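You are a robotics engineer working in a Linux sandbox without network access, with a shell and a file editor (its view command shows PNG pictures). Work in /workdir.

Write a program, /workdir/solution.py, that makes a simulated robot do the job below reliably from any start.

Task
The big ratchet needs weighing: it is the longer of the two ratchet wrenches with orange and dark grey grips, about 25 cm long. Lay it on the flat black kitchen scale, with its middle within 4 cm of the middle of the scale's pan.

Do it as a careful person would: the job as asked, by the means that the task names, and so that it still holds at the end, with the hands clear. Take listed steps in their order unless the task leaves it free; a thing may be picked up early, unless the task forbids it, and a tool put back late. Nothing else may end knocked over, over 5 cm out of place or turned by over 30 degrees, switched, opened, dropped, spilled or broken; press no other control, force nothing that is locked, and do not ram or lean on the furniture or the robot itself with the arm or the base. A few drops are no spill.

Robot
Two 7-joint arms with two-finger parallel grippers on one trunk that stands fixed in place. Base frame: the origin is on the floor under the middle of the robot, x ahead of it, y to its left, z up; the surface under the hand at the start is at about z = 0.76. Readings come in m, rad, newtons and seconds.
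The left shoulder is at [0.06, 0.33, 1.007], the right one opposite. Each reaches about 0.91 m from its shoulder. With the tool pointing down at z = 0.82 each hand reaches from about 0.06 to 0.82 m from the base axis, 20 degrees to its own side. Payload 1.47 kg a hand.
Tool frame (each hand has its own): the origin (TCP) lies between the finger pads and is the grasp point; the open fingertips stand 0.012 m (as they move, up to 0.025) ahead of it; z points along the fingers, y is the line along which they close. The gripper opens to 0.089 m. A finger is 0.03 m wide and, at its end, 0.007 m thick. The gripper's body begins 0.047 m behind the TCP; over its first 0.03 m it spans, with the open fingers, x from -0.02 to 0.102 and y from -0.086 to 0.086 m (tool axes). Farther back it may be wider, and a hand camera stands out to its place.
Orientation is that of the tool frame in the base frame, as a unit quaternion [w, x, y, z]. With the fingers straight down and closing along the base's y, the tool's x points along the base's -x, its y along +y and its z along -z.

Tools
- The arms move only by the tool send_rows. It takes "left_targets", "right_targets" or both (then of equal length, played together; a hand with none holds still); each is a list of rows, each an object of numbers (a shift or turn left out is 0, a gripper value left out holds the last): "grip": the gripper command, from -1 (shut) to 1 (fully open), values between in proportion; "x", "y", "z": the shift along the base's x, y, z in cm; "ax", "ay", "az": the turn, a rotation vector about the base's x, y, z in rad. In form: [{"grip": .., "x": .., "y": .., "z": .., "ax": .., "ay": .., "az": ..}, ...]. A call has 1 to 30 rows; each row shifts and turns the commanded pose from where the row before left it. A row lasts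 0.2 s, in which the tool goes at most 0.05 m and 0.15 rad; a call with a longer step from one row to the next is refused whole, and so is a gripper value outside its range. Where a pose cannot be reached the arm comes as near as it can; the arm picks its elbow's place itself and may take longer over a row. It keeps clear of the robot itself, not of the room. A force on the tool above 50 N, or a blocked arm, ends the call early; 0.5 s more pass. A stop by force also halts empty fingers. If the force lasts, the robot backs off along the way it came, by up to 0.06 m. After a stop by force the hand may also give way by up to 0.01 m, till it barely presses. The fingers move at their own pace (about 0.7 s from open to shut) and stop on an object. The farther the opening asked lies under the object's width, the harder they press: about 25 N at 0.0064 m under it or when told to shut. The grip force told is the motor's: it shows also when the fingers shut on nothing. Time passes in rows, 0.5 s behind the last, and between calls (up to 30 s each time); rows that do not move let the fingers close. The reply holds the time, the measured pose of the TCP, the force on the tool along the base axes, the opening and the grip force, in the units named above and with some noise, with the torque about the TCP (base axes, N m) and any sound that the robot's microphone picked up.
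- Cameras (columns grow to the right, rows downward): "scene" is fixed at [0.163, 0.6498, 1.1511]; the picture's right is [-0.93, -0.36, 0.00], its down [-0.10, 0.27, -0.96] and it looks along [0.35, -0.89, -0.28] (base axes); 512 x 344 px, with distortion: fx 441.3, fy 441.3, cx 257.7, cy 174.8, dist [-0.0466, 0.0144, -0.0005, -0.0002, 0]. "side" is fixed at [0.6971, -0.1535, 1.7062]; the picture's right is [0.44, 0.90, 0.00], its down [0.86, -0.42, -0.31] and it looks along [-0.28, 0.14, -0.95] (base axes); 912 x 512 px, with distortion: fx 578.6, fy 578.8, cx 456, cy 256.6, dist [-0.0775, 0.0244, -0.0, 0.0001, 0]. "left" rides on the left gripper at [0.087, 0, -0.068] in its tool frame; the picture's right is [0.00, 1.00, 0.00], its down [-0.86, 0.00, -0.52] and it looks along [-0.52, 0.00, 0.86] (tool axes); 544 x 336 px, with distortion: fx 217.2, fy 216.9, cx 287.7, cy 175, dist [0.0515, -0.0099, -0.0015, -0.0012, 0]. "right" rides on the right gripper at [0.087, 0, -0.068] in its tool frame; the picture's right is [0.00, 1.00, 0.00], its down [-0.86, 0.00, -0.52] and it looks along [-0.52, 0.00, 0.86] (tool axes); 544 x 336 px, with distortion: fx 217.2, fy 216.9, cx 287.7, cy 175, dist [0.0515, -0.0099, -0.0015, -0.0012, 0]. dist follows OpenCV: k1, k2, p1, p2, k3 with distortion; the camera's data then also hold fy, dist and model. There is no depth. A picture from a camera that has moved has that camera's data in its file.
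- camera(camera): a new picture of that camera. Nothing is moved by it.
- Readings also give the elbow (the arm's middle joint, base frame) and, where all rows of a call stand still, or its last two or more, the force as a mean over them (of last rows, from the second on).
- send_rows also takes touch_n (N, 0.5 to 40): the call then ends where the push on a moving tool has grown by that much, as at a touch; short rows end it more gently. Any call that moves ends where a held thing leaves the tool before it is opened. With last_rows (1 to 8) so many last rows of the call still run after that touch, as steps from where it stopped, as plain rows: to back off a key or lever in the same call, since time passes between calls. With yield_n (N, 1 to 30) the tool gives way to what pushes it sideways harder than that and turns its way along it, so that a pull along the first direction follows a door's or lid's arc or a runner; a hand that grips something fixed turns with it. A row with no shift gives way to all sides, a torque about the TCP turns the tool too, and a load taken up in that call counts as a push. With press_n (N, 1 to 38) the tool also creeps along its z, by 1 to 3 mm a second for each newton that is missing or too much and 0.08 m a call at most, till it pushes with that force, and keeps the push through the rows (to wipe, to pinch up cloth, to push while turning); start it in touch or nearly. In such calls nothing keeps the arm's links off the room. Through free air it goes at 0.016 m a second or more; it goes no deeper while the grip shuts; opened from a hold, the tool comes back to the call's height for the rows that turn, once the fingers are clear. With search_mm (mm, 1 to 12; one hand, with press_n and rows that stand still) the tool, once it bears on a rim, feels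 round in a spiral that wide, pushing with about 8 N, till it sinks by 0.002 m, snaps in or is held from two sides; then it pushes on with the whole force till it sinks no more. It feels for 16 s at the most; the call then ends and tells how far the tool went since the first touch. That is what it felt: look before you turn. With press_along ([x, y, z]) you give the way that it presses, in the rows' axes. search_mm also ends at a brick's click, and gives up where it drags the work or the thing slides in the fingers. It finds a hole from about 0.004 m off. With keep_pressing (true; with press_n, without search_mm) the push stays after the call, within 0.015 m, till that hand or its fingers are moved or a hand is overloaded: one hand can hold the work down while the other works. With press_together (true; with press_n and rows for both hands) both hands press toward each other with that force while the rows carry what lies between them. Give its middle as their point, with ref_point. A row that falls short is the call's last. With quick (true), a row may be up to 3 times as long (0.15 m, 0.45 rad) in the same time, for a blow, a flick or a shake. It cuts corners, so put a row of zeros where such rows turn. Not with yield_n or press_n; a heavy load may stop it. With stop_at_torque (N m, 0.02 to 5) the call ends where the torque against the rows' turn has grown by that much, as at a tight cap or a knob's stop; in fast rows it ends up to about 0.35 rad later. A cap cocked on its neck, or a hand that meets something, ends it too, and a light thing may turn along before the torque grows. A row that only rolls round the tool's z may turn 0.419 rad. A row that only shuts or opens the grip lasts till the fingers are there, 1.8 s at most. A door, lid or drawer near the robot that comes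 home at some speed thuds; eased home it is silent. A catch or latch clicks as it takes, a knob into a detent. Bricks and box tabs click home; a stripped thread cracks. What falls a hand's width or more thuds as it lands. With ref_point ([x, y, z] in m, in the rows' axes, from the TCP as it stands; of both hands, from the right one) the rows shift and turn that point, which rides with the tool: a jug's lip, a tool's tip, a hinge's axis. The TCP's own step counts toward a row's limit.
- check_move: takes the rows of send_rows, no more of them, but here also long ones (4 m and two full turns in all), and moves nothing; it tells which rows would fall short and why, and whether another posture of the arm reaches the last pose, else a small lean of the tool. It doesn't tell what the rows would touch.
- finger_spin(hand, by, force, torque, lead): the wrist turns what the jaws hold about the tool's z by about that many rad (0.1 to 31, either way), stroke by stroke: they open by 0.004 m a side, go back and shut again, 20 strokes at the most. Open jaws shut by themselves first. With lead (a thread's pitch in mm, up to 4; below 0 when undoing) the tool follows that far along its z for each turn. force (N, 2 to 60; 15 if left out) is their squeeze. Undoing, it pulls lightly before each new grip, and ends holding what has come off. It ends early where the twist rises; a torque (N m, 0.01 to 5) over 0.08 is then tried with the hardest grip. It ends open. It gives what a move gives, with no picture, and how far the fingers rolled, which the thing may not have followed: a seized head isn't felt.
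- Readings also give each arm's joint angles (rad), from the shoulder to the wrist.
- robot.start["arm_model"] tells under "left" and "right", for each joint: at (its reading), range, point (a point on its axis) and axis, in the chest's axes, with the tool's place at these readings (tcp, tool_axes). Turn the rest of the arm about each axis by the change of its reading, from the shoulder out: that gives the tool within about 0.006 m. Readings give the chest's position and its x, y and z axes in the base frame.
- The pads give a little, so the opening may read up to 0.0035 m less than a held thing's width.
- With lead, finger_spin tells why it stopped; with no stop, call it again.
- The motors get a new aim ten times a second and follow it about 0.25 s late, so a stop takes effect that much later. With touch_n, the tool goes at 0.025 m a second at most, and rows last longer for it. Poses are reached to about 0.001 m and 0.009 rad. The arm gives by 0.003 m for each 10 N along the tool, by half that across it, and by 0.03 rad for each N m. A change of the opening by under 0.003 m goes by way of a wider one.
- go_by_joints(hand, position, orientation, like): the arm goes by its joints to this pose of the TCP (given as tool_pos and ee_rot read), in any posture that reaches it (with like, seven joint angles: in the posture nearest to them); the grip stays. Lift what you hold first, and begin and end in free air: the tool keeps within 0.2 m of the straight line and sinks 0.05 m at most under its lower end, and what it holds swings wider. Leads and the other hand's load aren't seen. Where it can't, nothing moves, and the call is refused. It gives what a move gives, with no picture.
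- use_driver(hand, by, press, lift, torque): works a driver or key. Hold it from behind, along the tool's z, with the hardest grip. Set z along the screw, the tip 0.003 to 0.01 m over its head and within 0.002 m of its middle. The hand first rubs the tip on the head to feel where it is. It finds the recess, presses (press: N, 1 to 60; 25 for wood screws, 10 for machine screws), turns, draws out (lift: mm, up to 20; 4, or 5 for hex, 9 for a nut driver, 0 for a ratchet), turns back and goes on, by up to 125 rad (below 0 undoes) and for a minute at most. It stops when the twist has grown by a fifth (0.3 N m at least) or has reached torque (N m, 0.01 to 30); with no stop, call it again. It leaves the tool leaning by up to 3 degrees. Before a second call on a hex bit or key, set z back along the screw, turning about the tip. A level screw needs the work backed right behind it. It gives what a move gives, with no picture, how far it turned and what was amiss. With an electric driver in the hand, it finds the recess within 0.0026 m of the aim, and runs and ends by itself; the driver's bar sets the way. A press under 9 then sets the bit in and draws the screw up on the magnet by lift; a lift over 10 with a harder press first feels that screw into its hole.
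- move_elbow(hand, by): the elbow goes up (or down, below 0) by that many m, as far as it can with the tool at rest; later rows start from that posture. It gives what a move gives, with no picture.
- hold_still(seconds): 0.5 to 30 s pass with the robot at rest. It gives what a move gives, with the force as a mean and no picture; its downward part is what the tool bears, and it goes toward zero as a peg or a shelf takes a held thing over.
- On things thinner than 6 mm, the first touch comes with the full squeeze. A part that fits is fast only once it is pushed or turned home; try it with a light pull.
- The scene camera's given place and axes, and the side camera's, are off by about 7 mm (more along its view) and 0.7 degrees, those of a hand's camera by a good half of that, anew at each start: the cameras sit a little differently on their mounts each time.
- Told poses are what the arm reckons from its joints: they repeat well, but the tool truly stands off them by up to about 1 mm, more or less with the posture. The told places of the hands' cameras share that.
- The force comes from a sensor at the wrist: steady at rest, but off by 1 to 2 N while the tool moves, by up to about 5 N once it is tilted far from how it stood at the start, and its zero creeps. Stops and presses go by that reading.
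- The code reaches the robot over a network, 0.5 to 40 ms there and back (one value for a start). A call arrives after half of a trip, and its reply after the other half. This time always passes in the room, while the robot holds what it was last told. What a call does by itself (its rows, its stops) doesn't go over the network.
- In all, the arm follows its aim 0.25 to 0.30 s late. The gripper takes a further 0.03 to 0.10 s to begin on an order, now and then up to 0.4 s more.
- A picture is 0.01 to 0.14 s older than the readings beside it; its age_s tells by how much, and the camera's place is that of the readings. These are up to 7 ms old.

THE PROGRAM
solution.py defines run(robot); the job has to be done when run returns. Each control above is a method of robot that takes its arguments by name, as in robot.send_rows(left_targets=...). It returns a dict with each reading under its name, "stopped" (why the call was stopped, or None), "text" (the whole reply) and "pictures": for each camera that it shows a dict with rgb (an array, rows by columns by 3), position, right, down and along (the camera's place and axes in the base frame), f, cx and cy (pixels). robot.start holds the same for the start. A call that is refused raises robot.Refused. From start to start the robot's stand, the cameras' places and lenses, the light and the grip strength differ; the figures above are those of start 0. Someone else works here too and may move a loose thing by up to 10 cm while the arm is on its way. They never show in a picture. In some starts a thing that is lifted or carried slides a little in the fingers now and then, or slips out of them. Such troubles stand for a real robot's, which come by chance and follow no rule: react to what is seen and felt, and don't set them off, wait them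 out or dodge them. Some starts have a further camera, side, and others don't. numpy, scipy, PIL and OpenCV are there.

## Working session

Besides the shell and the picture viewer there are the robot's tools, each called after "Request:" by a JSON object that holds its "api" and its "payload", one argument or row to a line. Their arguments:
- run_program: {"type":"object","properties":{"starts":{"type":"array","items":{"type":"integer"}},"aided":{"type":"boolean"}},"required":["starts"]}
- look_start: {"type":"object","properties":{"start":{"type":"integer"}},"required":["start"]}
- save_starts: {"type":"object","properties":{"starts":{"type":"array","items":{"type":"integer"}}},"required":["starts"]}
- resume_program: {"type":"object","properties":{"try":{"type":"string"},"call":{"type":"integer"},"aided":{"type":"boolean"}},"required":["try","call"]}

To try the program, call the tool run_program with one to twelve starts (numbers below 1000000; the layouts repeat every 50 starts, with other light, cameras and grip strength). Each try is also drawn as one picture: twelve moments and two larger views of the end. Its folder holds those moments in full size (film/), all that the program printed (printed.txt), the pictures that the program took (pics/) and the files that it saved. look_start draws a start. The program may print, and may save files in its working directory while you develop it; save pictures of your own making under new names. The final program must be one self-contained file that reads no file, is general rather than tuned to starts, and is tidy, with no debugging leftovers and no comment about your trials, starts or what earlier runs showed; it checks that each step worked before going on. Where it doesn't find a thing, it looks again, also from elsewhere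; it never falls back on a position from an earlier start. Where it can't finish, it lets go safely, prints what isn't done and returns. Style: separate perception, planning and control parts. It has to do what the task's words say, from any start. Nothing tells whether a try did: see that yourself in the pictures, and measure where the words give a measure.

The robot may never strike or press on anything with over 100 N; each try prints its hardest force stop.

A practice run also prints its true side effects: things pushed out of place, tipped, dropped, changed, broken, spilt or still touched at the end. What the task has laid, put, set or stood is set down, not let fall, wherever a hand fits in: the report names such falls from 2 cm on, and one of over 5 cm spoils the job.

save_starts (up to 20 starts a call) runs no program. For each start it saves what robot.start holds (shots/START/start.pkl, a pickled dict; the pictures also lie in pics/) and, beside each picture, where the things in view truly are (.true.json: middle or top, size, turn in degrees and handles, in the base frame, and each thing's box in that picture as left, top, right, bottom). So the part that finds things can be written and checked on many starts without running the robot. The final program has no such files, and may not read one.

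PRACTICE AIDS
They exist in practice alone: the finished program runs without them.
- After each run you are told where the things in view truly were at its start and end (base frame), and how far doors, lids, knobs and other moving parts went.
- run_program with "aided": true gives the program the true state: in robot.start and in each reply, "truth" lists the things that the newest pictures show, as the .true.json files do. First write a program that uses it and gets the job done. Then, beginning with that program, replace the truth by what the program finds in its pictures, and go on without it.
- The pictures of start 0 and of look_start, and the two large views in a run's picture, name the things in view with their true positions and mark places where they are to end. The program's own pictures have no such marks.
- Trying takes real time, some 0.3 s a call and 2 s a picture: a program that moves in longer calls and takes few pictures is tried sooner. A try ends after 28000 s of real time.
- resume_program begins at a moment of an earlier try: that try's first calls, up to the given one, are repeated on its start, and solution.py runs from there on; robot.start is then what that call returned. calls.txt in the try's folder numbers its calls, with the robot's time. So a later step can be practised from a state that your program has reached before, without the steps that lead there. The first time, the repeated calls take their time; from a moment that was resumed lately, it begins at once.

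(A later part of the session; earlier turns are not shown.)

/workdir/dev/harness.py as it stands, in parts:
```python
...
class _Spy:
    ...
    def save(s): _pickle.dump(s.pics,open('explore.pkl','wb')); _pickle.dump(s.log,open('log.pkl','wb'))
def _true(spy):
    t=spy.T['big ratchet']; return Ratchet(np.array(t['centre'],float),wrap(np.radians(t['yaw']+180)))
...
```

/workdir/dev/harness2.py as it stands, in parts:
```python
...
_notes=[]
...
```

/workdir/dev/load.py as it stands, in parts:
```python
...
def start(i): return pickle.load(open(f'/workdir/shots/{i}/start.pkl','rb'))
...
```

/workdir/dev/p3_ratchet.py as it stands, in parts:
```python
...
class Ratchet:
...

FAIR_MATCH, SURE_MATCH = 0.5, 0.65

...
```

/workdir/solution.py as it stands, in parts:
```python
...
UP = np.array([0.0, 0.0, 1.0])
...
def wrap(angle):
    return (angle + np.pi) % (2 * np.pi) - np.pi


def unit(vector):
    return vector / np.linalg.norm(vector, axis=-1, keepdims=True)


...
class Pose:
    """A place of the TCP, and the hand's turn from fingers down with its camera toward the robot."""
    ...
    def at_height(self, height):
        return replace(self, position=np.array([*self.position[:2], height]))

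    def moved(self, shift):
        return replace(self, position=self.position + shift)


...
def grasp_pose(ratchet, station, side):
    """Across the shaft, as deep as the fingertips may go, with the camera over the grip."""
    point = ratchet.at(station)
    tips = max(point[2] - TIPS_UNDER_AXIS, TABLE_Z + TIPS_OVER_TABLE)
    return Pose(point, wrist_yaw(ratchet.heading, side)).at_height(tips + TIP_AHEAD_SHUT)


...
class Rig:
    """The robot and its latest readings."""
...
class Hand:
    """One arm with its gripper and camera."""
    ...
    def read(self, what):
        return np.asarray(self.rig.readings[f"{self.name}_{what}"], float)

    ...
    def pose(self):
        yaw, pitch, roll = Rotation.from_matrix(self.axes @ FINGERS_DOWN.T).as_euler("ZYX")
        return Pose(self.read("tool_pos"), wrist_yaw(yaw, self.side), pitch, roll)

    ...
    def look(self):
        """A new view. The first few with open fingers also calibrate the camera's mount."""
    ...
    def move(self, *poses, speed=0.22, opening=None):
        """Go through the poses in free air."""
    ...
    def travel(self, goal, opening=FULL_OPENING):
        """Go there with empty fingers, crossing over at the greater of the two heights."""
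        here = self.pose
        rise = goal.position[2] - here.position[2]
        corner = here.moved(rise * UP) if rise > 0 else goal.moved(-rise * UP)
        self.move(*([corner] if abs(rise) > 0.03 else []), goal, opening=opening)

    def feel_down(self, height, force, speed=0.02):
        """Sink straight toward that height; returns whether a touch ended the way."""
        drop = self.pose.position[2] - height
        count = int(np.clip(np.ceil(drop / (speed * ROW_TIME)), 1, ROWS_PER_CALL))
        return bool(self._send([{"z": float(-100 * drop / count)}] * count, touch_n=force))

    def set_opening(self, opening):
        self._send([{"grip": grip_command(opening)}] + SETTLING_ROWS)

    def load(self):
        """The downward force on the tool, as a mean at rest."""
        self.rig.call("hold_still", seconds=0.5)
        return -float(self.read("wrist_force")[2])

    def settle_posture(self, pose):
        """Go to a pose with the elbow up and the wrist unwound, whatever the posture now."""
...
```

```bash
cd /workdir/dev; sed -i 's/FAIR_MATCH, SURE_MATCH = 0.5, 0.65/FAIR_MATCH, SURE_MATCH = 0.5, 0.7/' p3_ratchet.py; cat > inject.py <<'EOF'
def _inject(spy):
    import json
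    key=round(float(spy.start['left_tool_pos'][2]),4)
    mode=_MODES.get(key,'none'); _notes.append('mode '+mode); print('mode',mode)
    state={'n':0,'done':False}
    def side(name):
        rig=Rig(spy); rig.readings=spy.st; return Hand(rig,name)
    def drop(kw,share):
        k=[k for k in kw if k.endswith('targets')][0]; rows=kw[k]; n=max(1,int(len(rows)*share))
        spy.r.send_rows(**{k:rows[:n]+[{'grip':-0.2},{'x':0.0},{'x':0.0}]})
        r=dict(spy.r.send_rows(**{k:[{'grip':-1.0},{'x':0.0}]})); r['stopped']='injected slip'; return r
    def push_scale(d):
        h=side(spy.job.watcher.name); back=h.pose; c=np.array(spy.T['kitchen scale']['centre']); d=np.array([*d,0.]); u=unit(d)
        half=abs(u[0])*0.11+abs(u[1])*0.085
        p=Pose(c-u*(half+0.035),0.0).at_height(0.79)
        h.travel(p.at_height(0.86),0.0); h.move(p); h.move(p.moved(d+u*0.025),speed=0.06); h.move(h.pose.moved(-0.01*u)); h.move(h.pose.at_height(0.86)); h.travel(back)
    def drag_scale(d):
        h=side(spy.job.watcher.name); back=h.pose; c=np.array(spy.T['kitchen scale']['centre']); d=np.array([*d,0.])
        p=Pose(c+[0.02,0.12,0],0.0).at_height(0.79)
        h.travel(p.at_height(0.86),0.0); h.move(p); h.move(p.moved(d+[0,-0.028,0]),speed=0.06); h.move(h.pose.moved([0,0.01,0])); h.move(h.pose.at_height(0.86)); h.travel(back)
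    def move_ratchet(d,turn):
        h=side('left'); back=h.pose; w=h.opening; t=spy.T['big ratchet']; r=Ratchet(np.array(t['centre'],float),wrap(np.radians(t['yaw']+180)))
        g=grasp_pose(r,0.008,1); h.travel(g.moved(0.06*UP),0.033); h.feel_down(g.position[2],4); h.set_opening(0)
        q=replace(g.moved([*d,0.035]),yaw=g.yaw+turn); h.move(g.moved(0.035*UP),q); h.feel_down(0.78,3); h.set_opening(0.037); h.move(h.pose.moved(0.07*UP)); h.travel(back,min(w,0.089)); h.move(back)
    def hook(name,kw):
        if state['done']: return None
        stage,when,what=mode.split(':') if mode!='none' else ('','','')
        if spy.tag!=stage or name!='send_rows': return None
        if not any(k.startswith(spy.job.carrier.name) for k in kw): return None
        state['n']+=1
        if state['n']!=int(when): return None
        state['done']=True; _notes.append('inject '+what)
        r=eval(what,globals(),dict(drop=drop,kw=kw,push_scale=push_scale,drag_scale=drag_scale,move_ratchet=move_ratchet))
        return r
    spy.hook=hook
EOF
cat > mkinj.py <<'EOF'
import sys,pickle
M=eval(sys.argv[1]); out={}
for i,m in M.items():
    S=pickle.load(open(f'/workdir/shots/{i}/start.pkl','rb')); k=round(float(S['left_tool_pos'][2]),4); assert k not in out; out[k]=m
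import glob
src=''.join(open(f).read() for f in sorted(glob.glob('/workdir/dev/p[0-9]_*.py')))+open('/workdir/dev/harness2.py').read()+open('/workdir/dev/inject.py').read()+f'_MODES={out!r}\n'
open('/workdir/solution.py','w').write(src)
EOF
python mkinj.py "{15:'carry:1:drop(kw,0.1)',16:'carry:2:drop(kw,0.55)',17:'carry:2:drag_scale((0,-0.09))',18:'pick_up:1:move_ratchet((-0.09,0.01),0.1)',19:'carry:2:drop(kw,0.95)',20:'sight:2:move_ratchet((-0.07,0.0),-0.05)'}"
```

```text
(no output)
```

Request:
{"api": "run_program", "payload": {
  "starts": [15,16,17,18,19,20],
  "aided": true
}}

```text
start 15: the program ran to its end; ended at 118 s after 82 calls; force stops 0; side effects: none; picture: runs/009_start15/film.png
truly, at the start (base frame, m): big ratchet middle [0.663, 0.056, 0.778], turned 177.0 degrees; kitchen scale pan top [0.388, -0.16, 0.778], turned -90.0 degrees; spinner handle middle [0.585, 0.156, 0.772], turned 100.0 degrees; bit case catch middle [0.606, -0.205, 0.785], turned to -0.0 degrees (shut 0.0, open 25.0); kitchen scale middle [0.37, -0.16, 0.769], turned -90.0 degrees; worn sealing ring middle [0.592, 0.222, 0.769], turned -90.0 degrees; reducer cover middle [0.596, 0.221, 0.766], turned -90.0 degrees; kitchen scale tare button middle [0.284, -0.215, 0.779], slid to -0.0 (shut 0.0, open 0.002); bit case lid middle [0.632, -0.148, 0.772], turned to 180.0 degrees (shut 0.0, open 180.0); reducer body middle [0.597, 0.312, 0.783], turned -90.0 degrees; small ratchet middle [0.649, 0.104, 0.771], turned -164.0 degrees; long spline bit middle [0.568, -0.022, 0.774], turned -102.0 degrees; small socket middle [0.667, 0.169, 0.766], turned 100.0 degrees; long spline bit middle [0.583, -0.025, 0.774], turned -102.0 degrees; long hex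 bit middle [0.598, -0.027, 0.774], turned -102.0 degrees; sheet of squared paper middle [0.652, 0.266, 0.76], its own corners [[0.549, 0.431, 0.76], [0.549, 0.101, 0.76], [0.755, 0.101, 0.76], [0.755, 0.431, 0.76]], 100% lying open
truly, at the end (base frame, m): big ratchet middle [0.371, -0.145, 0.796], turned 140.0 degrees; kitchen scale pan top [0.388, -0.16, 0.778], turned -90.0 degrees; large socket middle [0.433, -0.235, 0.793], turned 140.0 degrees; big ratchet drive middle [0.441, -0.225, 0.796], turned to -0.6 degrees (shut 0.0, open 360.0); big ratchet release button middle [0.459, -0.205, 0.801], slid to -0.0 (shut 0.0, open 0.003); big ratchet reverse lever middle [0.441, -0.187, 0.8], turned to 25.0 degrees (shut -25.0, open 25.0); loose bolt middle [0.537, -0.537, 0.768], turned 68.0 degrees; spinner handle middle [0.585, 0.156, 0.772], turned 100.0 degrees; loose bolt middle [0.53, -0.563, 0.768], turned -21.0 degrees; kitchen scale tare button middle [0.284, -0.215, 0.779], slid to -0.0 (shut 0.0, open 0.002); loose bolt middle [0.586, -0.538, 0.768], turned -86.0 degrees; loose bolt middle [0.562, -0.573, 0.768], turned 13.0 degrees; bolt tray middle [0.56, -0.58, 0.77], turned -88.0 degrees; worn sealing ring middle [0.592, 0.222, 0.769], turned -90.0 degrees; loose bolt middle [0.556, -0.601, 0.768], turned 111.0 degrees; kitchen scale middle [0.37, -0.16, 0.769], turned -90.0 degrees
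truly, parts that move: bit case catch turns from 0 (shut) to 25 (open) degrees: -0 at the start, -0 to -0 on the way, -0 at the end; kitchen scale tare button slides from 0 (shut) to 2 (open) mm: -0 at the start, -0 to -0 on the way, -0 at the end; bit case lid turns from 0 (shut) to 180 (open) degrees: 180 at the start, 180 to 180 on the way, 180 at the end; small ratchet reverse lever turns from -25 (shut) to 25 (open) degrees: 25 at the start, 25 to 25 on the way, 25 at the end; small ratchet release button slides from 0 (shut) to 3 (open) mm: -0 at the start, -0 to -0 on the way, -0 at the end; big ratchet reverse lever turns from -25 (shut) to 25 (open) degrees: 25 at the start, 25 to 25 on the way, 25 at the end; small ratchet drive turns from 0 (shut) to 360 (open) degrees: 0 at the start, 0 to 0 on the way, 0 at the end; big ratchet release button slides from 0 (shut) to 3 (open) mm: -0 at the start, -0 to -0 on the way, -0 at the end
mode carry:1:drop(kw,0.1)
Setback: the left hand was stopped (injected slip).
Done: the big ratchet lies on the scale, 2.2 cm from the middle of the pan.

start 16: the program ran to its end; ended at 119 s after 87 calls; force stops 0; side effects: none; picture: runs/009_start16/film.png
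truly, at the start (base frame, m): big ratchet middle [0.663, 0.156, 0.778], turned 177.0 degrees; kitchen scale pan top [0.388, -0.06, 0.778], turned -90.0 degrees; kitchen scale middle [0.37, -0.06, 0.769], turned -90.0 degrees; kitchen scale tare button middle [0.284, -0.115, 0.779], slid to -0.0 (shut 0.0, open 0.002); bit case catch middle [0.606, -0.105, 0.785], turned to -0.0 degrees (shut 0.0, open 25.0); spinner handle middle [0.585, 0.256, 0.772], turned 100.0 degrees; bit case lid middle [0.632, -0.048, 0.772], turned to 180.0 degrees (shut 0.0, open 180.0); long spline bit middle [0.568, 0.078, 0.774], turned -102.0 degrees; long spline bit middle [0.583, 0.075, 0.774], turned -102.0 degrees; worn sealing ring middle [0.592, 0.322, 0.769], turned -90.0 degrees; reducer cover middle [0.596, 0.321, 0.766], turned -90.0 degrees; long hex bit middle [0.598, 0.073, 0.774], turned -102.0 degrees; small ratchet middle [0.649, 0.204, 0.771], turned -164.0 degrees; long hex bit middle [0.614, 0.069, 0.774], turned -102.0 degrees; cover bolt middle [0.75, -0.236, 0.818], turned -90.0 degrees; small socket middle [0.667, 0.269, 0.766], turned 100.0 degrees
truly, at the end (base frame, m): big ratchet middle [0.371, -0.045, 0.796], turned 141.0 degrees; kitchen scale pan top [0.388, -0.06, 0.778], turned -90.0 degrees; large socket middle [0.436, -0.134, 0.793], turned 141.0 degrees; big ratchet drive middle [0.444, -0.124, 0.796], turned to 0.9 degrees (shut 0.0, open 360.0); big ratchet release button middle [0.461, -0.103, 0.801], slid to -0.0 (shut 0.0, open 0.003); loose bolt middle [0.537, -0.437, 0.768], turned 68.0 degrees; big ratchet reverse lever middle [0.443, -0.086, 0.8], turned to 25.0 degrees (shut -25.0, open 25.0); spinner handle middle [0.585, 0.256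, 0.772], turned 100.0 degrees; loose bolt middle [0.53, -0.463, 0.768], turned -21.0 degrees; kitchen scale tare button middle [0.284, -0.116, 0.779], slid to -0.0 (shut 0.0, open 0.002); loose bolt middle [0.586, -0.438, 0.768], turned -86.0 degrees; loose bolt middle [0.562, -0.473, 0.768], turned 13.0 degrees; bolt tray middle [0.56, -0.48, 0.77], turned -88.0 degrees; kitchen scale middle [0.37, -0.061, 0.769], turned -90.0 degrees; long spline bit middle [0.568, 0.078, 0.774], turned -102.0 degrees; loose bolt middle [0.556, -0.501, 0.768], turned 111.0 degrees
truly, parts that move: kitchen scale tare button slides from 0 (shut) to 2 (open) mm: -0 at the start, -0 to -0 on the way, -0 at the end; bit case catch turns from 0 (shut) to 25 (open) degrees: -0 at the start, -0 to -0 on the way, -0 at the end; bit case lid turns from 0 (shut) to 180 (open) degrees: 180 at the start, 180 to 180 on the way, 180 at the end; big ratchet reverse lever turns from -25 (shut) to 25 (open) degrees: 25 at the start, 25 to 25 on the way, 25 at the end; small ratchet reverse lever turns from -25 (shut) to 25 (open) degrees: 25 at the start, 25 to 25 on the way, 25 at the end; small ratchet release button slides from 0 (shut) to 3 (open) mm: -0 at the start, -0 to -0 on the way, -0 at the end; small ratchet drive turns from 0 (shut) to 360 (open) degrees: 0 at the start, 0 to 0 on the way, 0 at the end; big ratchet release button slides from 0 (shut) to 3 (open) mm: -0 at the start, -0 to -0 on the way, -0 at the end
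mode carry:2:drop(kw,0.55)
Setback: the left hand was stopped (injected slip).
Done: the big ratchet lies on the scale, 2.0 cm from the middle of the pan.

start 17: the program ran to its end; ended at 91 s after 58 calls; force stops 0; side effects: scale was pushed out of place; picture: runs/009_start17/film.png
truly, at the start (base frame, m): big ratchet middle [0.663, 0.106, 0.778], turned 177.0 degrees; kitchen scale pan top [0.388, -0.11, 0.778], turned -90.0 degrees; bit case catch middle [0.606, -0.155, 0.785], turned to -0.0 degrees (shut 0.0, open 25.0); kitchen scale middle [0.37, -0.11, 0.769], turned -90.0 degrees; bit case lid middle [0.632, -0.098, 0.772], turned to 180.0 degrees (shut 0.0, open 180.0); kitchen scale tare button middle [0.284, -0.165, 0.779], slid to -0.0 (shut 0.0, open 0.002); spinner handle middle [0.585, 0.206, 0.772], turned 100.0 degrees; worn sealing ring middle [0.592, 0.272, 0.769], turned -90.0 degrees; cover bolt middle [0.75, -0.286, 0.818], turned -90.0 degrees; long spline bit middle [0.568, 0.028, 0.774], turned -102.0 degrees; reducer cover middle [0.596, 0.271, 0.766], turned -90.0 degrees; long spline bit middle [0.583, 0.025, 0.774], turned -102.0 degrees; long hex bit middle [0.598, 0.023, 0.774], turned -102.0 degrees; long hex bit middle [0.614, 0.019, 0.774], turned -102.0 degrees; cover bolt middle [0.75, -0.334, 0.818], turned -90.0 degrees; pressure screw middle [0.741, -0.31, 0.792], turned to 0.0 degrees (shut 0.0, open 720.0)
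truly, at the end (base frame, m): big ratchet middle [0.362, -0.186, 0.796], turned 132.0 degrees; kitchen scale pan top [0.375, -0.205, 0.778], turned -99.0 degrees; large socket middle [0.412, -0.283, 0.793], turned 132.0 degrees; big ratchet drive middle [0.421, -0.275, 0.796], turned to -1.7 degrees (shut 0.0, open 360.0); big ratchet release button middle [0.441, -0.257, 0.801], slid to -0.0 (shut 0.0, open 0.003); loose bolt middle [0.537, -0.487, 0.768], turned 68.0 degrees; loose bolt middle [0.53, -0.513, 0.768], turned -21.0 degrees; big ratchet reverse lever middle [0.426, -0.237, 0.8], turned to 25.0 degrees (shut -25.0, open 25.0); loose bolt middle [0.562, -0.523, 0.768], turned 13.0 degrees; loose bolt middle [0.556, -0.551, 0.768], turned 111.0 degrees; bolt tray middle [0.56, -0.53, 0.77], turned -88.0 degrees; loose bolt middle [0.533, -0.579, 0.768], turned -33.0 degrees; spinner handle middle [0.585, 0.206, 0.772], turned 100.0 degrees; loose bolt middle [0.586, -0.488, 0.768], turned -86.0 degrees; loose bolt middle [0.584, -0.541, 0.768], turned -37.0 degrees; kitchen scale tare button middle [0.263, -0.242, 0.779], slid to -0.0 (shut 0.0, open 0.002)
truly, parts that move: bit case catch turns from 0 (shut) to 25 (open) degrees: -0 at the start, -0 to -0 on the way, -0 at the end; bit case lid turns from 0 (shut) to 180 (open) degrees: 180 at the start, 180 to 180 on the way, 180 at the end; kitchen scale tare button slides from 0 (shut) to 2 (open) mm: -0 at the start, -0 to -0 on the way, -0 at the end; pressure screw turns from 0 (shut) to 720 (open) degrees: 0 at the start, 0 to 0 on the way, 0 at the end; small ratchet reverse lever turns from -25 (shut) to 25 (open) degrees: 25 at the start, 25 to 25 on the way, 25 at the end; big ratchet reverse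 lever turns from -25 (shut) to 25 (open) degrees: 25 at the start, 25 to 25 on the way, 25 at the end; small ratchet drive turns from 0 (shut) to 360 (open) degrees: 0 at the start, 0 to 0 on the way, 0 at the end; big ratchet release button slides from 0 (shut) to 3 (open) mm: -0 at the start, -0 to -0 on the way, -0 at the end
mode carry:2:drag_scale((0,-0.09))
Done: the big ratchet lies on the scale, 2.1 cm from the middle of the pan.

start 18: the program ran to its end; ended at 236 s after 153 calls; force stops 0; side effects: none; picture: runs/009_start18/film.png
truly, at the start (base frame, m): big ratchet middle [0.663, 0.056, 0.778], turned 177.0 degrees; kitchen scale pan top [0.388, -0.16, 0.778], turned -90.0 degrees; spinner handle middle [0.585, 0.156, 0.772], turned 100.0 degrees; worn sealing ring middle [0.592, 0.222, 0.769], turned -90.0 degrees; reducer cover middle [0.596, 0.221, 0.766], turned -90.0 degrees; long spline bit middle [0.568, -0.022, 0.774], turned -102.0 degrees; small ratchet middle [0.649, 0.104, 0.771], turned -164.0 degrees; long spline bit middle [0.583, -0.025, 0.774], turned -102.0 degrees; long hex bit middle [0.598, -0.027, 0.774], turned -102.0 degrees; small socket middle [0.667, 0.169, 0.766], turned 100.0 degrees; long hex bit middle [0.614, -0.031, 0.774], turned -102.0 degrees; reducer body middle [0.597, 0.312, 0.783], turned -90.0 degrees; small ratchet reverse lever middle [0.689, 0.124, 0.774], turned to 25.0 degrees (shut -25.0, open 25.0); kitchen scale middle [0.37, -0.16, 0.769], turned -90.0 degrees; kitchen scale tare button middle [0.284, -0.215, 0.779], slid to -0.0 (shut 0.0, open 0.002); sheet of squared paper middle [0.652, 0.266, 0.76], its own corners [[0.549, 0.431, 0.76], [0.549, 0.101, 0.76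], [0.755, 0.101, 0.76], [0.755, 0.431, 0.76]], 100% lying open
truly, at the end (base frame, m): big ratchet middle [0.572, 0.066, 0.778], turned -177.0 degrees; kitchen scale pan top [0.388, -0.16, 0.778], turned -90.0 degrees; big ratchet reverse lever middle [0.652, 0.083, 0.782], turned to 25.0 degrees (shut -25.0, open 25.0); big ratchet release button middle [0.677, 0.083, 0.783], slid to -0.0 (shut 0.0, open 0.003); small ratchet middle [0.651, 0.106, 0.772], turned -167.0 degrees; large socket middle [0.68, 0.043, 0.775], turned -177.0 degrees; long spline bit middle [0.583, -0.025, 0.774], turned -102.0 degrees; long spline bit middle [0.568, -0.022, 0.774], turned -102.0 degrees; long hex bit middle [0.598, -0.027, 0.774], turned -102.0 degrees; spinner handle middle [0.585, 0.156, 0.772], turned 100.0 degrees; long hex bit middle [0.614, -0.031, 0.774], turned -102.0 degrees; small ratchet reverse lever middle [0.692, 0.124, 0.774], turned to 25.0 degrees (shut -25.0, open 25.0); long star bit middle [0.651, -0.039, 0.774], turned -102.0 degrees; long star bit middle [0.668, -0.042, 0.774], turned -102.0 degrees; star bit socket middle [0.714, 0.097, 0.769], turned -167.0 degrees; bit case middle [0.656, -0.034, 0.77], turned -102.0 degrees
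truly, parts that move: small ratchet reverse lever turns from -25 (shut) to 25 (open) degrees: 25 at the start, 25 to 25 on the way, 25 at the end; kitchen scale tare button slides from 0 (shut) to 2 (open) mm: -0 at the start, -0 to -0 on the way, -0 at the end; bit case catch turns from 0 (shut) to 25 (open) degrees: -0 at the start, -0 to -0 on the way, -0 at the end; bit case lid turns from 0 (shut) to 180 (open) degrees: 180 at the start, 180 to 180 on the way, 180 at the end; small ratchet release button slides from 0 (shut) to 3 (open) mm: -0 at the start, -0 to -0 on the way, -0 at the end; big ratchet reverse lever turns from -25 (shut) to 25 (open) degrees: 25 at the start, 25 to 25 on the way, 25 at the end; small ratchet drive turns from 0 (shut) to 360 (open) degrees: 0 at the start, 0 to 0 on the way, -0 at the end; big ratchet release button slides from 0 (shut) to 3 (open) mm: -0 at the start, -0 to -0 on the way, -0 at the end
mode pick_up:1:move_ratchet((-0.09,0.01),0.1)
Setback: the ratchet is no longer under the hand.
Setback: a finger met something beside the shaft.
Setback: a finger met something beside the shaft.
Setback: a finger met something beside the shaft.
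Setback: a finger met something beside the shaft.
Setback: a finger met something beside the shaft.
Not done: the big ratchet was not seen to lie on the middle of the scale.

start 19: the program ran to its end; ended at 99 s after 65 calls; force stops 0; side effects: none; picture: runs/009_start19/film.png
truly, at the start (base frame, m): big ratchet middle [0.663, 0.156, 0.778], turned 177.0 degrees; kitchen scale pan top [0.388, -0.06, 0.778], turned -90.0 degrees; kitchen scale middle [0.37, -0.06, 0.769], turned -90.0 degrees; bit case catch middle [0.606, -0.105, 0.785], turned to -0.0 degrees (shut 0.0, open 25.0); kitchen scale tare button middle [0.284, -0.115, 0.779], slid to -0.0 (shut 0.0, open 0.002); bit case lid middle [0.632, -0.048, 0.772], turned to 180.0 degrees (shut 0.0, open 180.0); spinner handle middle [0.585, 0.256, 0.772], turned 100.0 degrees; long spline bit middle [0.568, 0.079, 0.774], turned -102.0 degrees; long spline bit middle [0.583, 0.075, 0.774], turned -102.0 degrees; long hex bit middle [0.598, 0.073, 0.774], turned -102.0 degrees; long hex bit middle [0.614, 0.069, 0.774], turned -102.0 degrees; worn sealing ring middle [0.592, 0.322, 0.769], turned -90.0 degrees; reducer cover middle [0.596, 0.321, 0.766], turned -90.0 degrees; small ratchet middle [0.649, 0.204, 0.771], turned -164.0 degrees; cover bolt middle [0.75, -0.236, 0.818], turned -90.0 degrees; long star bit middle [0.651, 0.061, 0.774], turned -102.0 degrees
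truly, at the end (base frame, m): big ratchet middle [0.376, -0.05, 0.796], turned 136.0 degrees; kitchen scale pan top [0.388, -0.06, 0.778], turned -90.0 degrees; large socket middle [0.433, -0.143, 0.793], turned 137.0 degrees; big ratchet drive middle [0.442, -0.134, 0.796], turned to -0.6 degrees (shut 0.0, open 360.0); big ratchet release button middle [0.461, -0.114, 0.801], slid to -0.0 (shut 0.0, open 0.003); big ratchet reverse lever middle [0.444, -0.096, 0.8], turned to 25.0 degrees (shut -25.0, open 25.0); loose bolt middle [0.537, -0.437, 0.768], turned 68.0 degrees; spinner handle middle [0.585, 0.256, 0.772], turned 100.0 degrees; loose bolt middle [0.531, -0.462, 0.768], turned -21.0 degrees; kitchen scale tare button middle [0.284, -0.115, 0.779], slid to -0.0 (shut 0.0, open 0.002); loose bolt middle [0.586, -0.438, 0.768], turned -86.0 degrees; loose bolt middle [0.562, -0.473, 0.768], turned 13.0 degrees; bolt tray middle [0.56, -0.48, 0.77], turned -88.0 degrees; kitchen scale middle [0.37, -0.06, 0.769], turned -90.0 degrees; long spline bit middle [0.568, 0.079, 0.774], turned -102.0 degrees; loose bolt middle [0.556, -0.501, 0.768], turned 111.0 degrees
truly, parts that move: bit case catch turns from 0 (shut) to 25 (open) degrees: -0 at the start, -0 to -0 on the way, -0 at the end; kitchen scale tare button slides from 0 (shut) to 2 (open) mm: -0 at the start, -0 to -0 on the way, -0 at the end; bit case lid turns from 0 (shut) to 180 (open) degrees: 180 at the start, 180 to 180 on the way, 180 at the end; big ratchet reverse lever turns from -25 (shut) to 25 (open) degrees: 25 at the start, 25 to 25 on the way, 25 at the end; big ratchet release button slides from 0 (shut) to 3 (open) mm: -0 at the start, -0 to -0 on the way, -0 at the end;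 small ratchet reverse lever turns from -25 (shut) to 25 (open) degrees: 25 at the start, 25 to 25 on the way, 25 at the end; small ratchet release button slides from 0 (shut) to 3 (open) mm: -0 at the start, -0 to -0 on the way, -0 at the end; small ratchet drive turns from 0 (shut) to 360 (open) degrees: 0 at the start, 0 to 0 on the way, 0 at the end
mode carry:2:drop(kw,0.95)
Setback: the left hand was stopped (injected slip).
Done: the big ratchet lies on the scale, 1.7 cm from the middle of the pan.

start 20: the program ran to its end; ended at 260 s after 171 calls; force stops 0; side effects: none; picture: runs/009_start20/film.png
truly, at the start (base frame, m): big ratchet middle [0.663, 0.106, 0.778], turned 177.0 degrees; kitchen scale pan top [0.388, -0.11, 0.778], turned -90.0 degrees; kitchen scale middle [0.37, -0.11, 0.769], turned -90.0 degrees; kitchen scale tare button middle [0.284, -0.165, 0.779], slid to -0.0 (shut 0.0, open 0.002); bit case catch middle [0.606, -0.155, 0.785], turned to -0.0 degrees (shut 0.0, open 25.0); spinner handle middle [0.585, 0.206, 0.772], turned 100.0 degrees; long spline bit middle [0.568, 0.028, 0.774], turned -102.0 degrees; worn sealing ring middle [0.592, 0.272, 0.769], turned -90.0 degrees; bit case lid middle [0.632, -0.098, 0.772], turned to 180.0 degrees (shut 0.0, open 180.0); reducer cover middle [0.596, 0.271, 0.766], turned -90.0 degrees; long spline bit middle [0.583, 0.025, 0.774], turned -102.0 degrees; small ratchet middle [0.649, 0.154, 0.771], turned -164.0 degrees; long hex bit middle [0.598, 0.023, 0.774], turned -102.0 degrees; long hex bit middle [0.614, 0.019, 0.774], turned -102.0 degrees; small socket middle [0.667, 0.219, 0.766], turned 100.0 degrees; reducer body middle [0.597, 0.362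, 0.783], turned -90.0 degrees
truly, at the end (base frame, m): big ratchet middle [0.595, 0.111, 0.779], turned 172.0 degrees; kitchen scale pan top [0.388, -0.11, 0.778], turned -90.0 degrees; large socket middle [0.696, 0.069, 0.791], turned 172.0 degrees; big ratchet drive middle [0.697, 0.081, 0.786], turned to -0.1 degrees (shut 0.0, open 360.0); big ratchet reverse lever middle [0.677, 0.112, 0.776], turned to 25.0 degrees (shut -25.0, open 25.0); small ratchet middle [0.649, 0.155, 0.772], turned -167.0 degrees; big ratchet release button middle [0.701, 0.107, 0.778], slid to -0.0 (shut 0.0, open 0.003); long hex bit middle [0.598, 0.023, 0.774], turned -102.0 degrees; long hex bit middle [0.614, 0.019, 0.774], turned -102.0 degrees; long spline bit middle [0.583, 0.025, 0.774], turned -102.0 degrees; long spline bit middle [0.568, 0.028, 0.774], turned -102.0 degrees; small ratchet reverse lever middle [0.689, 0.173, 0.774], turned to 25.0 degrees (shut -25.0, open 25.0); long star bit middle [0.651, 0.011, 0.774], turned -102.0 degrees; long star bit middle [0.668, 0.008, 0.774], turned -102.0 degrees; short hex bit middle [0.694, 0.024, 0.774], turned -102.0 degrees; small ratchet release button middle [0.705, 0.175, 0.775], slid to -0.0 (shut 0.0, open 0.003)
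truly, parts that move: kitchen scale tare button slides from 0 (shut) to 2 (open) mm: -0 at the start, -0 to -0 on the way, -0 at the end; bit case catch turns from 0 (shut) to 25 (open) degrees: -0 at the start, -0 to -0 on the way, -0 at the end; bit case lid turns from 0 (shut) to 180 (open) degrees: 180 at the start, 180 to 180 on the way, 180 at the end; big ratchet reverse lever turns from -25 (shut) to 25 (open) degrees: 25 at the start, 25 to 25 on the way, 25 at the end; big ratchet release button slides from 0 (shut) to 3 (open) mm: -0 at the start, -0 to -0 on the way, -0 at the end; small ratchet reverse lever turns from -25 (shut) to 25 (open) degrees: 25 at the start, 25 to 25 on the way, 25 at the end; small ratchet release button slides from 0 (shut) to 3 (open) mm: -0 at the start, -0 to -0 on the way, -0 at the end; big ratchet drive turns from 0 (shut) to 360 (open) degrees: -0.1 at the start, -0.1 to -0.1 on the way, -0.1 at the end
mode sight:2:move_ratchet((-0.07,0.0),-0.05)
Setback: close views do not show the big ratchet in one place.
Setback: a finger met something beside the shaft.
Setback: a finger met something beside the shaft.
Setback: a finger met something beside the shaft.
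Setback: a finger met something beside the shaft.
Setback: a finger met something beside the shaft.
Not done: the big ratchet was not seen to lie on the middle of the scale.
```

```bash
cd /workdir/dev; export OMP_NUM_THREADS=1; grep -E "follow|let_go" ../runs/009_start18/notes.txt | head -8; grep -E "follow" ../runs/009_start20/notes.txt | head -3; python - <<'EOF'
import pickle,cv2,numpy as np
T=[]
for i in(18,20):
    P=pickle.load(open(f'../runs/009_start{i}/explore.pkl','rb'))
    j=[k for k,p in enumerate(P) if p['tag']=='pick_up'][1]
    T.append(np.hstack([cv2.resize(np.ascontiguousarray(P[k]['rgb'][:,:,::-1][:,120:460]),None,fx=1.5,fy=1.5,interpolation=cv2.INTER_CUBIC) for k in(j-2,j-1,j)]))
    L=pickle.load(open(f'../runs/009_start{i}/log.pkl','rb'))
    for n,kw,t in L:
        if kw.get('touch_n'):
            import re; print(i,re.findall(r'left_tool_pos: \[.*?\]',t),t[:0], re.findall(r'stopped[^\n]*',t)[:1])
cv2.imwrite('z.png',np.vstack(T))
EOF
```

```text
 47.1 #10 pick_up follow_ratchet none
 51.0 let_go_safely done left  w0.0885 z0.9605 [3.4 4.1 0.4]
 77.6 #17 pick_up follow_ratchet err s+1 l-1 z-0 h+1.1 p+2.7 m0.91
 88.8 let_go_safely done left  w0.0885 z0.9597 [3.4 4.1 0.4]
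113.5 #24 pick_up follow_ratchet err s+1 l-1 z-1 h+1.3 p+2.9 m0.92
125.1 let_go_safely done left  w0.0887 z0.9597 [3.4 4.1 0.4]
151.4 #31 pick_up follow_ratchet err s+2 l-1 z-2 h+1.0 p+2.7 m0.87
163.3 let_go_safely done left  w0.0887 z0.9602 [3.4 4.1 0.4]
 77.8 #18 pick_up follow_ratchet err s+2 l-3 z-3 h-0.8 p+1.8 m0.88
119.6 #27 pick_up follow_ratchet err s+2 l-3 z-2 h-1.1 p+1.7 m0.90
162.5 #36 pick_up follow_ratchet err s+2 l-2 z-2 h-0.7 p+1.8 m0.87
18 ['left_tool_pos: [0.6714, 0.0557, 0.7875]']  []
18 ['left_tool_pos: [0.5807, 0.0658, 0.8015]']  ["stopped in row 8 (left hand): the force on the tool changed by as much as was asked; the commanded pose now lies on the row's line, as far along as the tool got"]
18 ['left_tool_pos: [0.5816, 0.0658, 0.8034]']  ["stopped in row 13 (left hand): the force on the tool changed by as much as was asked; the commanded pose now lies on the row's line, as far along as the tool got"]
18 ['left_tool_pos: [0.5936, 0.0659, 0.8027]']  ["stopped in row 14 (left hand): the force on the tool changed by as much as was asked; the commanded pose now lies on the row's line, as far along as the tool got"]
18 ['left_tool_pos: [0.5711, 0.0644, 0.7991]']  ["stopped in row 16 (left hand): the force on the tool changed by as much as was asked; the commanded pose now lies on the row's line, as far along as the tool got"]
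18 ['left_tool_pos: [0.5807, 0.0656, 0.8031]']  ["stopped in row 14 (left hand): the force on the tool changed by as much as was asked; the commanded pose now lies on the row's line, as far along as the tool got"]
18 ['left_tool_pos: [0.5932, 0.067, 0.8028]']  ["stopped in row 14 (left hand): the force on the tool changed by as much as was asked; the commanded pose now lies on the row's line, as far along as the tool got"]
20 ['left_tool_pos: [0.671, 0.1053, 0.7879]']  []
20 ['left_tool_pos: [0.6005, 0.1061, 0.804]']  ["stopped in row 7 (left hand): the force on the tool changed by as much as was asked; the commanded pose now lies on the row's line, as far along as the tool got"]
20 ['left_tool_pos: [0.6042, 0.1081, 0.8013]']  ["stopped in row 14 (left hand): the force on the tool changed by as much as was asked; the commanded pose now lies on the row's line, as far along as the tool got"]
20 ['left_tool_pos: [0.6161, 0.1048, 0.7974]']  ["stopped in row 15 (left hand): the force on the tool changed by as much as was asked; the commanded pose now lies on the row's line, as far along as the tool got"]
20 ['left_tool_pos: [0.5953, 0.1077, 0.7975]']  ["stopped in row 15 (left hand): the force on the tool changed by as much as was asked; the commanded pose now lies on the row's line, as far along as the tool got"]
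20 ['left_tool_pos: [0.6049, 0.1065, 0.7969]']  ["stopped in row 16 (left hand): the force on the tool changed by as much as was asked; the commanded pose now lies on the row's line, as far along as the tool got"]
20 ['left_tool_pos: [0.617, 0.1047, 0.7975]']  ["stopped in row 15 (left hand): the force on the tool changed by as much as was asked; the commanded pose now lies on the row's line, as far along as the tool got"]
```

View /workdir/dev/z.png

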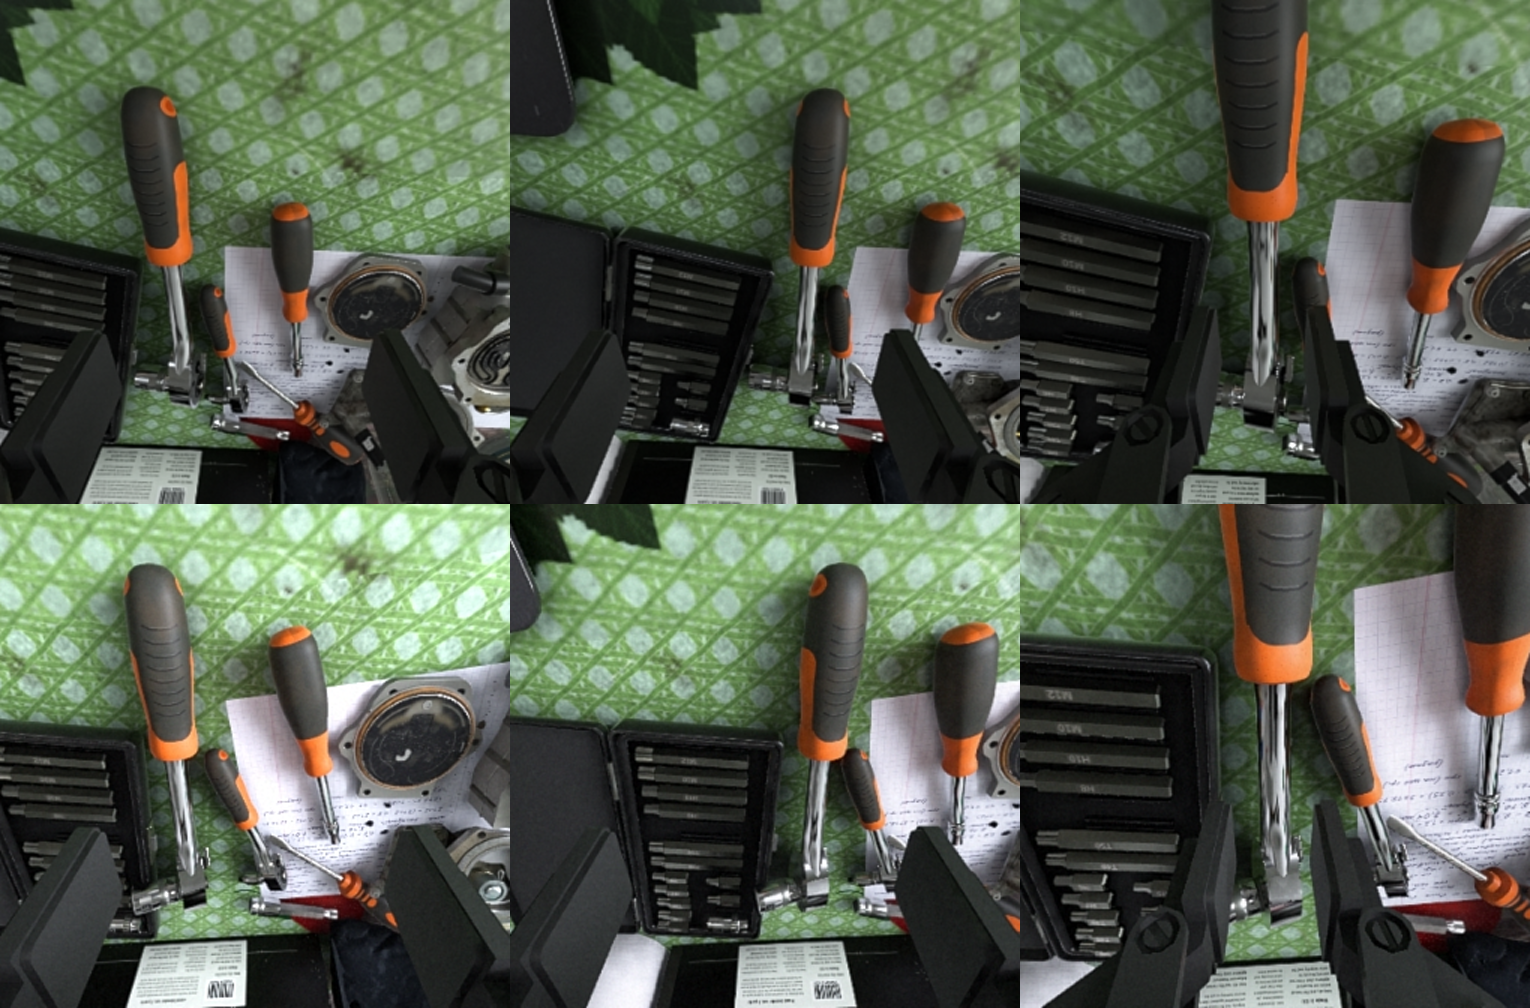

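```bash
cd /workdir/dev; cat > probe.py <<'EOF'
def run(robot):
    spy=_Spy(robot); rig=Rig(spy); h,Rr=Hand(rig,'left'),Hand(rig,'right')
    Rr.settle_posture(Pose(np.array([0.33,-0.25,1.02]),0,0.45)); h.settle_posture(Pose(np.array([0.33,0.2,1.02]),0,0.45))
    def true():
        t=spy.T['big ratchet']; return Ratchet(np.array(t['centre'],float),wrap(np.radians(t['yaw']+180)))
    r=true(); g=grasp_pose(r,0.008,1); h.travel(g.moved(0.06*UP),0.033); h.feel_down(g.position[2],4); h.set_opening(0)
    h.move(g.moved(0.04*UP),g.moved([-0.27,0,0.04])); h.feel_down(0.78,3); h.set_opening(0.04); h.move(h.pose.moved(0.07*UP))
    out=[]
    try:
      for s in(0.03,0.05,-0.033,-0.05,-0.065,-0.085):
        h.look(); r=true(); g=grasp_pose(r,s,1); h.travel(g.moved(0.06*UP),0.046); spy.tag='pre%s'%s; h.look(); h.feel_down(g.position[2],4); h.look(); h.set_opening(0); w=h.opening; f=float(h.read('grasp_force'))
        z0=h.pose.position[2]; h.move(h.pose.moved(0.04*UP),speed=0.08); ld=h.load(); spy.tag='lift%s'%s; h.look(); a=true().middle[2]-(h.pose.position[2]-z0)-r.middle[2]; tq=h.read('ft_torque')
        h.move(h.pose.moved([0,0.08,0])); h.move(h.pose.moved([0,-0.08,0])); h.look(); b=true().middle[2]-(h.pose.position[2]-z0)-r.middle[2]
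        out.append('s %.3f w %.4f f %.0f load %.1f tq %.2f sag %.0f %.0f'%(s,w,f,ld,tq[1],a*1e3,b*1e3))
        h.feel_down(0.78,3); out[-1]+=' down %.0f'%((h.pose.position[2]-z0)*1e3); h.set_opening(0.05); h.move(h.pose.moved(0.07*UP))
    finally:
        print('\n'.join(out)); spy.save()
EOF
python - <<'EOF'
import glob
h=open('/workdir/dev/harness.py').read(); h=h[:h.index('def _true(spy)')]
open('/workdir/solution.py','w').write(''.join(open(f).read() for f in sorted(glob.glob('/workdir/dev/p[0-9]_*.py')))+h+open('/workdir/dev/probe.py').read())
EOF
grep -ho "left_grasp_force: [0-9.]*" /dev/null; python - <<'EOF'
import pickle,glob,re
for f in sorted(glob.glob('/workdir/runs/00[689]_*/log.pkl')):
    L=pickle.load(open(f,'rb')); print(f.split('/')[3],max(float(x) for n,k,t in L for x in re.findall(r'left_grasp_force: ([-0-9.]+)',t or '')),end='; ')
EOF
```

```text
006_start13 24.6; 006_start14 28.2; 006_start21 28.0; 006_start24 28.0; 006_start35 28.4; 006_start8 28.3; 008_start0 25.3; 009_start15 25.2; 009_start16 21.4; 009_start17 27.2; 009_start18 20.8; 009_start19 28.0; 009_start20 28.3; 
```

Request:
{"api": "run_program", "payload": {
  "starts": [0,15],
  "aided": true
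}}

```text
start 0: the program ran to its end; ended at 143 s after 101 calls; force stops 0; side effects: none; picture: runs/010_start0/film.png
truly, at the start (base frame, m): big ratchet middle [0.663, 0.056, 0.778], turned 177.0 degrees; kitchen scale pan top [0.388, -0.16, 0.778], turned -90.0 degrees; bit case catch middle [0.606, -0.205, 0.785], turned to -0.0 degrees (shut 0.0, open 25.0); kitchen scale middle [0.37, -0.16, 0.769], turned -90.0 degrees; spinner handle middle [0.585, 0.156, 0.772], turned 100.0 degrees; kitchen scale tare button middle [0.284, -0.215, 0.779], slid to -0.0 (shut 0.0, open 0.002); bit case lid middle [0.632, -0.148, 0.772], turned to 180.0 degrees (shut 0.0, open 180.0); long spline bit middle [0.568, -0.022, 0.774], turned -102.0 degrees; long spline bit middle [0.583, -0.025, 0.774], turned -102.0 degrees; worn sealing ring middle [0.592, 0.222, 0.769], turned -90.0 degrees; reducer cover middle [0.596, 0.221, 0.766], turned -90.0 degrees; small ratchet middle [0.649, 0.104, 0.771], turned -164.0 degrees; long hex bit middle [0.598, -0.027, 0.774], turned -102.0 degrees; long hex bit middle [0.614, -0.031, 0.774], turned -102.0 degrees; small socket middle [0.667, 0.169, 0.766], turned 100.0 degrees; cover bolt middle [0.75, -0.336, 0.818], turned -90.0 degrees
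truly, at the end (base frame, m): big ratchet middle [0.396, 0.048, 0.778], turned 172.0 degrees; kitchen scale pan top [0.388, -0.16, 0.778], turned -90.0 degrees; big ratchet reverse lever middle [0.478, 0.051, 0.782], turned to 25.0 degrees (shut -25.0, open 25.0); big ratchet release button middle [0.502, 0.046, 0.783], slid to -0.0 (shut 0.0, open 0.003); big ratchet drive middle [0.498, 0.019, 0.778], turned to -0.0 degrees (shut 0.0, open 360.0); large socket middle [0.497, 0.006, 0.775], turned 172.0 degrees; kitchen scale middle [0.37, -0.16, 0.769], turned -90.0 degrees; kitchen scale tare button middle [0.284, -0.215, 0.779], slid to -0.0 (shut 0.0, open 0.002); spinner handle middle [0.586, 0.157, 0.772], turned 98.0 degrees; long spline bit middle [0.568, -0.022, 0.774], turned -102.0 degrees; long spline bit middle [0.583, -0.025, 0.774], turned -102.0 degrees; long hex bit middle [0.598, -0.027, 0.774], turned -102.0 degrees; long hex bit middle [0.614, -0.031, 0.774], turned -102.0 degrees; worn sealing ring middle [0.592, 0.222, 0.769], turned -90.0 degrees; reducer cover middle [0.596, 0.221, 0.766], turned -90.0 degrees; small ratchet middle [0.649, 0.104, 0.771], turned -164.0 degrees
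truly, parts that move: bit case catch turns from 0 (shut) to 25 (open) degrees: -0 at the start, -0 to -0 on the way, -0 at the end; kitchen scale tare button slides from 0 (shut) to 2 (open) mm: -0 at the start, -0 to -0 on the way, -0 at the end; bit case lid turns from 0 (shut) to 180 (open) degrees: 180 at the start, 180 to 180 on the way, 180 at the end; small ratchet reverse lever turns from -25 (shut) to 25 (open) degrees: 25 at the start, 25 to 25 on the way, 25 at the end; big ratchet reverse lever turns from -25 (shut) to 25 (open) degrees: 25 at the start, 25 to 25 on the way, 25 at the end; big ratchet release button slides from 0 (shut) to 3 (open) mm: -0 at the start, -0 to -0 on the way, -0 at the end; big ratchet drive turns from 0 (shut) to 360 (open) degrees: 0 at the start, 0 to 0 on the way, -0 at the end
s 0.030 w 0.0160 f 25 load 6.2 tq -0.16 sag 0 0 down 0
s 0.050 w 0.0160 f 25 load 4.9 tq -0.09 sag -15 -15 down 1
s -0.033 w 0.0292 f 25 load 5.2 tq 0.11 sag -9 -8 down 1
s -0.050 w 0.0304 f 25 load 3.6 tq -0.07 sag -15 -15 down 0
s -0.065 w 0.0320 f 25 load 3.6 tq 0.06 sag -17 -18 down 0
s -0.085 w 0.0320 f 25 load 3.5 tq 0.09 sag -17 -17 down 0

start 15: the program ran to its end; ended at 141 s after 101 calls; force stops 0; side effects: none; picture: runs/010_start15/film.png
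truly, at the start (base frame, m): big ratchet middle [0.663, 0.056, 0.778], turned 177.0 degrees; kitchen scale pan top [0.388, -0.16, 0.778], turned -90.0 degrees; spinner handle middle [0.585, 0.156, 0.772], turned 100.0 degrees; bit case catch middle [0.606, -0.205, 0.785], turned to -0.0 degrees (shut 0.0, open 25.0); kitchen scale middle [0.37, -0.16, 0.769], turned -90.0 degrees; worn sealing ring middle [0.592, 0.222, 0.769], turned -90.0 degrees; reducer cover middle [0.596, 0.221, 0.766], turned -90.0 degrees; kitchen scale tare button middle [0.284, -0.215, 0.779], slid to -0.0 (shut 0.0, open 0.002); bit case lid middle [0.632, -0.148, 0.772], turned to 180.0 degrees (shut 0.0, open 180.0); reducer body middle [0.597, 0.312, 0.783], turned -90.0 degrees; small ratchet middle [0.649, 0.104, 0.771], turned -164.0 degrees; long spline bit middle [0.568, -0.022, 0.774], turned -102.0 degrees; small socket middle [0.667, 0.169, 0.766], turned 100.0 degrees; long spline bit middle [0.583, -0.025, 0.774], turned -102.0 degrees; long hex bit middle [0.598, -0.027, 0.774], turned -102.0 degrees; sheet of squared paper middle [0.652, 0.266, 0.76], its own corners [[0.549, 0.431, 0.76], [0.549, 0.101, 0.76], [0.755, 0.101, 0.76], [0.755, 0.431, 0.76]], 100% lying open
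truly, at the end (base frame, m): big ratchet middle [0.401, 0.049, 0.778], turned 174.0 degrees; kitchen scale pan top [0.388, -0.16, 0.778], turned -90.0 degrees; big ratchet reverse lever middle [0.483, 0.054, 0.782], turned to 25.0 degrees (shut -25.0, open 25.0); big ratchet release button middle [0.507, 0.049, 0.783], slid to -0.0 (shut 0.0, open 0.003); large socket middle [0.504, 0.01, 0.775], turned 174.0 degrees; kitchen scale middle [0.37, -0.16, 0.769], turned -90.0 degrees; kitchen scale tare button middle [0.284, -0.215, 0.779], slid to -0.0 (shut 0.0, open 0.002); spinner handle middle [0.585, 0.156, 0.772], turned 100.0 degrees; long spline bit middle [0.568, -0.022, 0.774], turned -102.0 degrees; long spline bit middle [0.583, -0.025, 0.774], turned -102.0 degrees; long hex bit middle [0.598, -0.027, 0.774], turned -102.0 degrees; long hex bit middle [0.614, -0.031, 0.774], turned -102.0 degrees; worn sealing ring middle [0.592, 0.222, 0.769], turned -90.0 degrees; reducer cover middle [0.596, 0.221, 0.766], turned -90.0 degrees; small ratchet middle [0.649, 0.104, 0.771], turned -164.0 degrees; long star bit middle [0.651, -0.039, 0.774], turned -102.0 degrees
truly, parts that move: bit case catch turns from 0 (shut) to 25 (open) degrees: -0 at the start, -0 to -0 on the way, -0 at the end; kitchen scale tare button slides from 0 (shut) to 2 (open) mm: -0 at the start, -0 to -0 on the way, -0 at the end; bit case lid turns from 0 (shut) to 180 (open) degrees: 180 at the start, 180 to 180 on the way, 180 at the end; small ratchet reverse lever turns from -25 (shut) to 25 (open) degrees: 25 at the start, 25 to 25 on the way, 25 at the end; big ratchet reverse lever turns from -25 (shut) to 25 (open) degrees: 25 at the start, 25 to 25 on the way, 25 at the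 end; small ratchet release button slides from 0 (shut) to 3 (open) mm: -0 at the start, -0 to -0 on the way, -0 at the end; big ratchet release button slides from 0 (shut) to 3 (open) mm: -0 at the start, -0 to -0 on the way, -0 at the end
s 0.030 w 0.0160 f 25 load 5.8 tq -0.11 sag 1 -4 down 4
s 0.050 w 0.0160 f 25 load 5.8 tq -0.21 sag -15 -15 down 39
s -0.033 w 0.0293 f 25 load 4.8 tq 0.13 sag -8 -8 down 0
s -0.050 w 0.0304 f 25 load 4.0 tq 0.06 sag -15 -15 down -0
s -0.065 w 0.0320 f 25 load 3.7 tq -0.03 sag -17 -17 down 0
s -0.085 w 0.0320 f 25 load 3.6 tq 0.11 sag -17 -17 down 0
```

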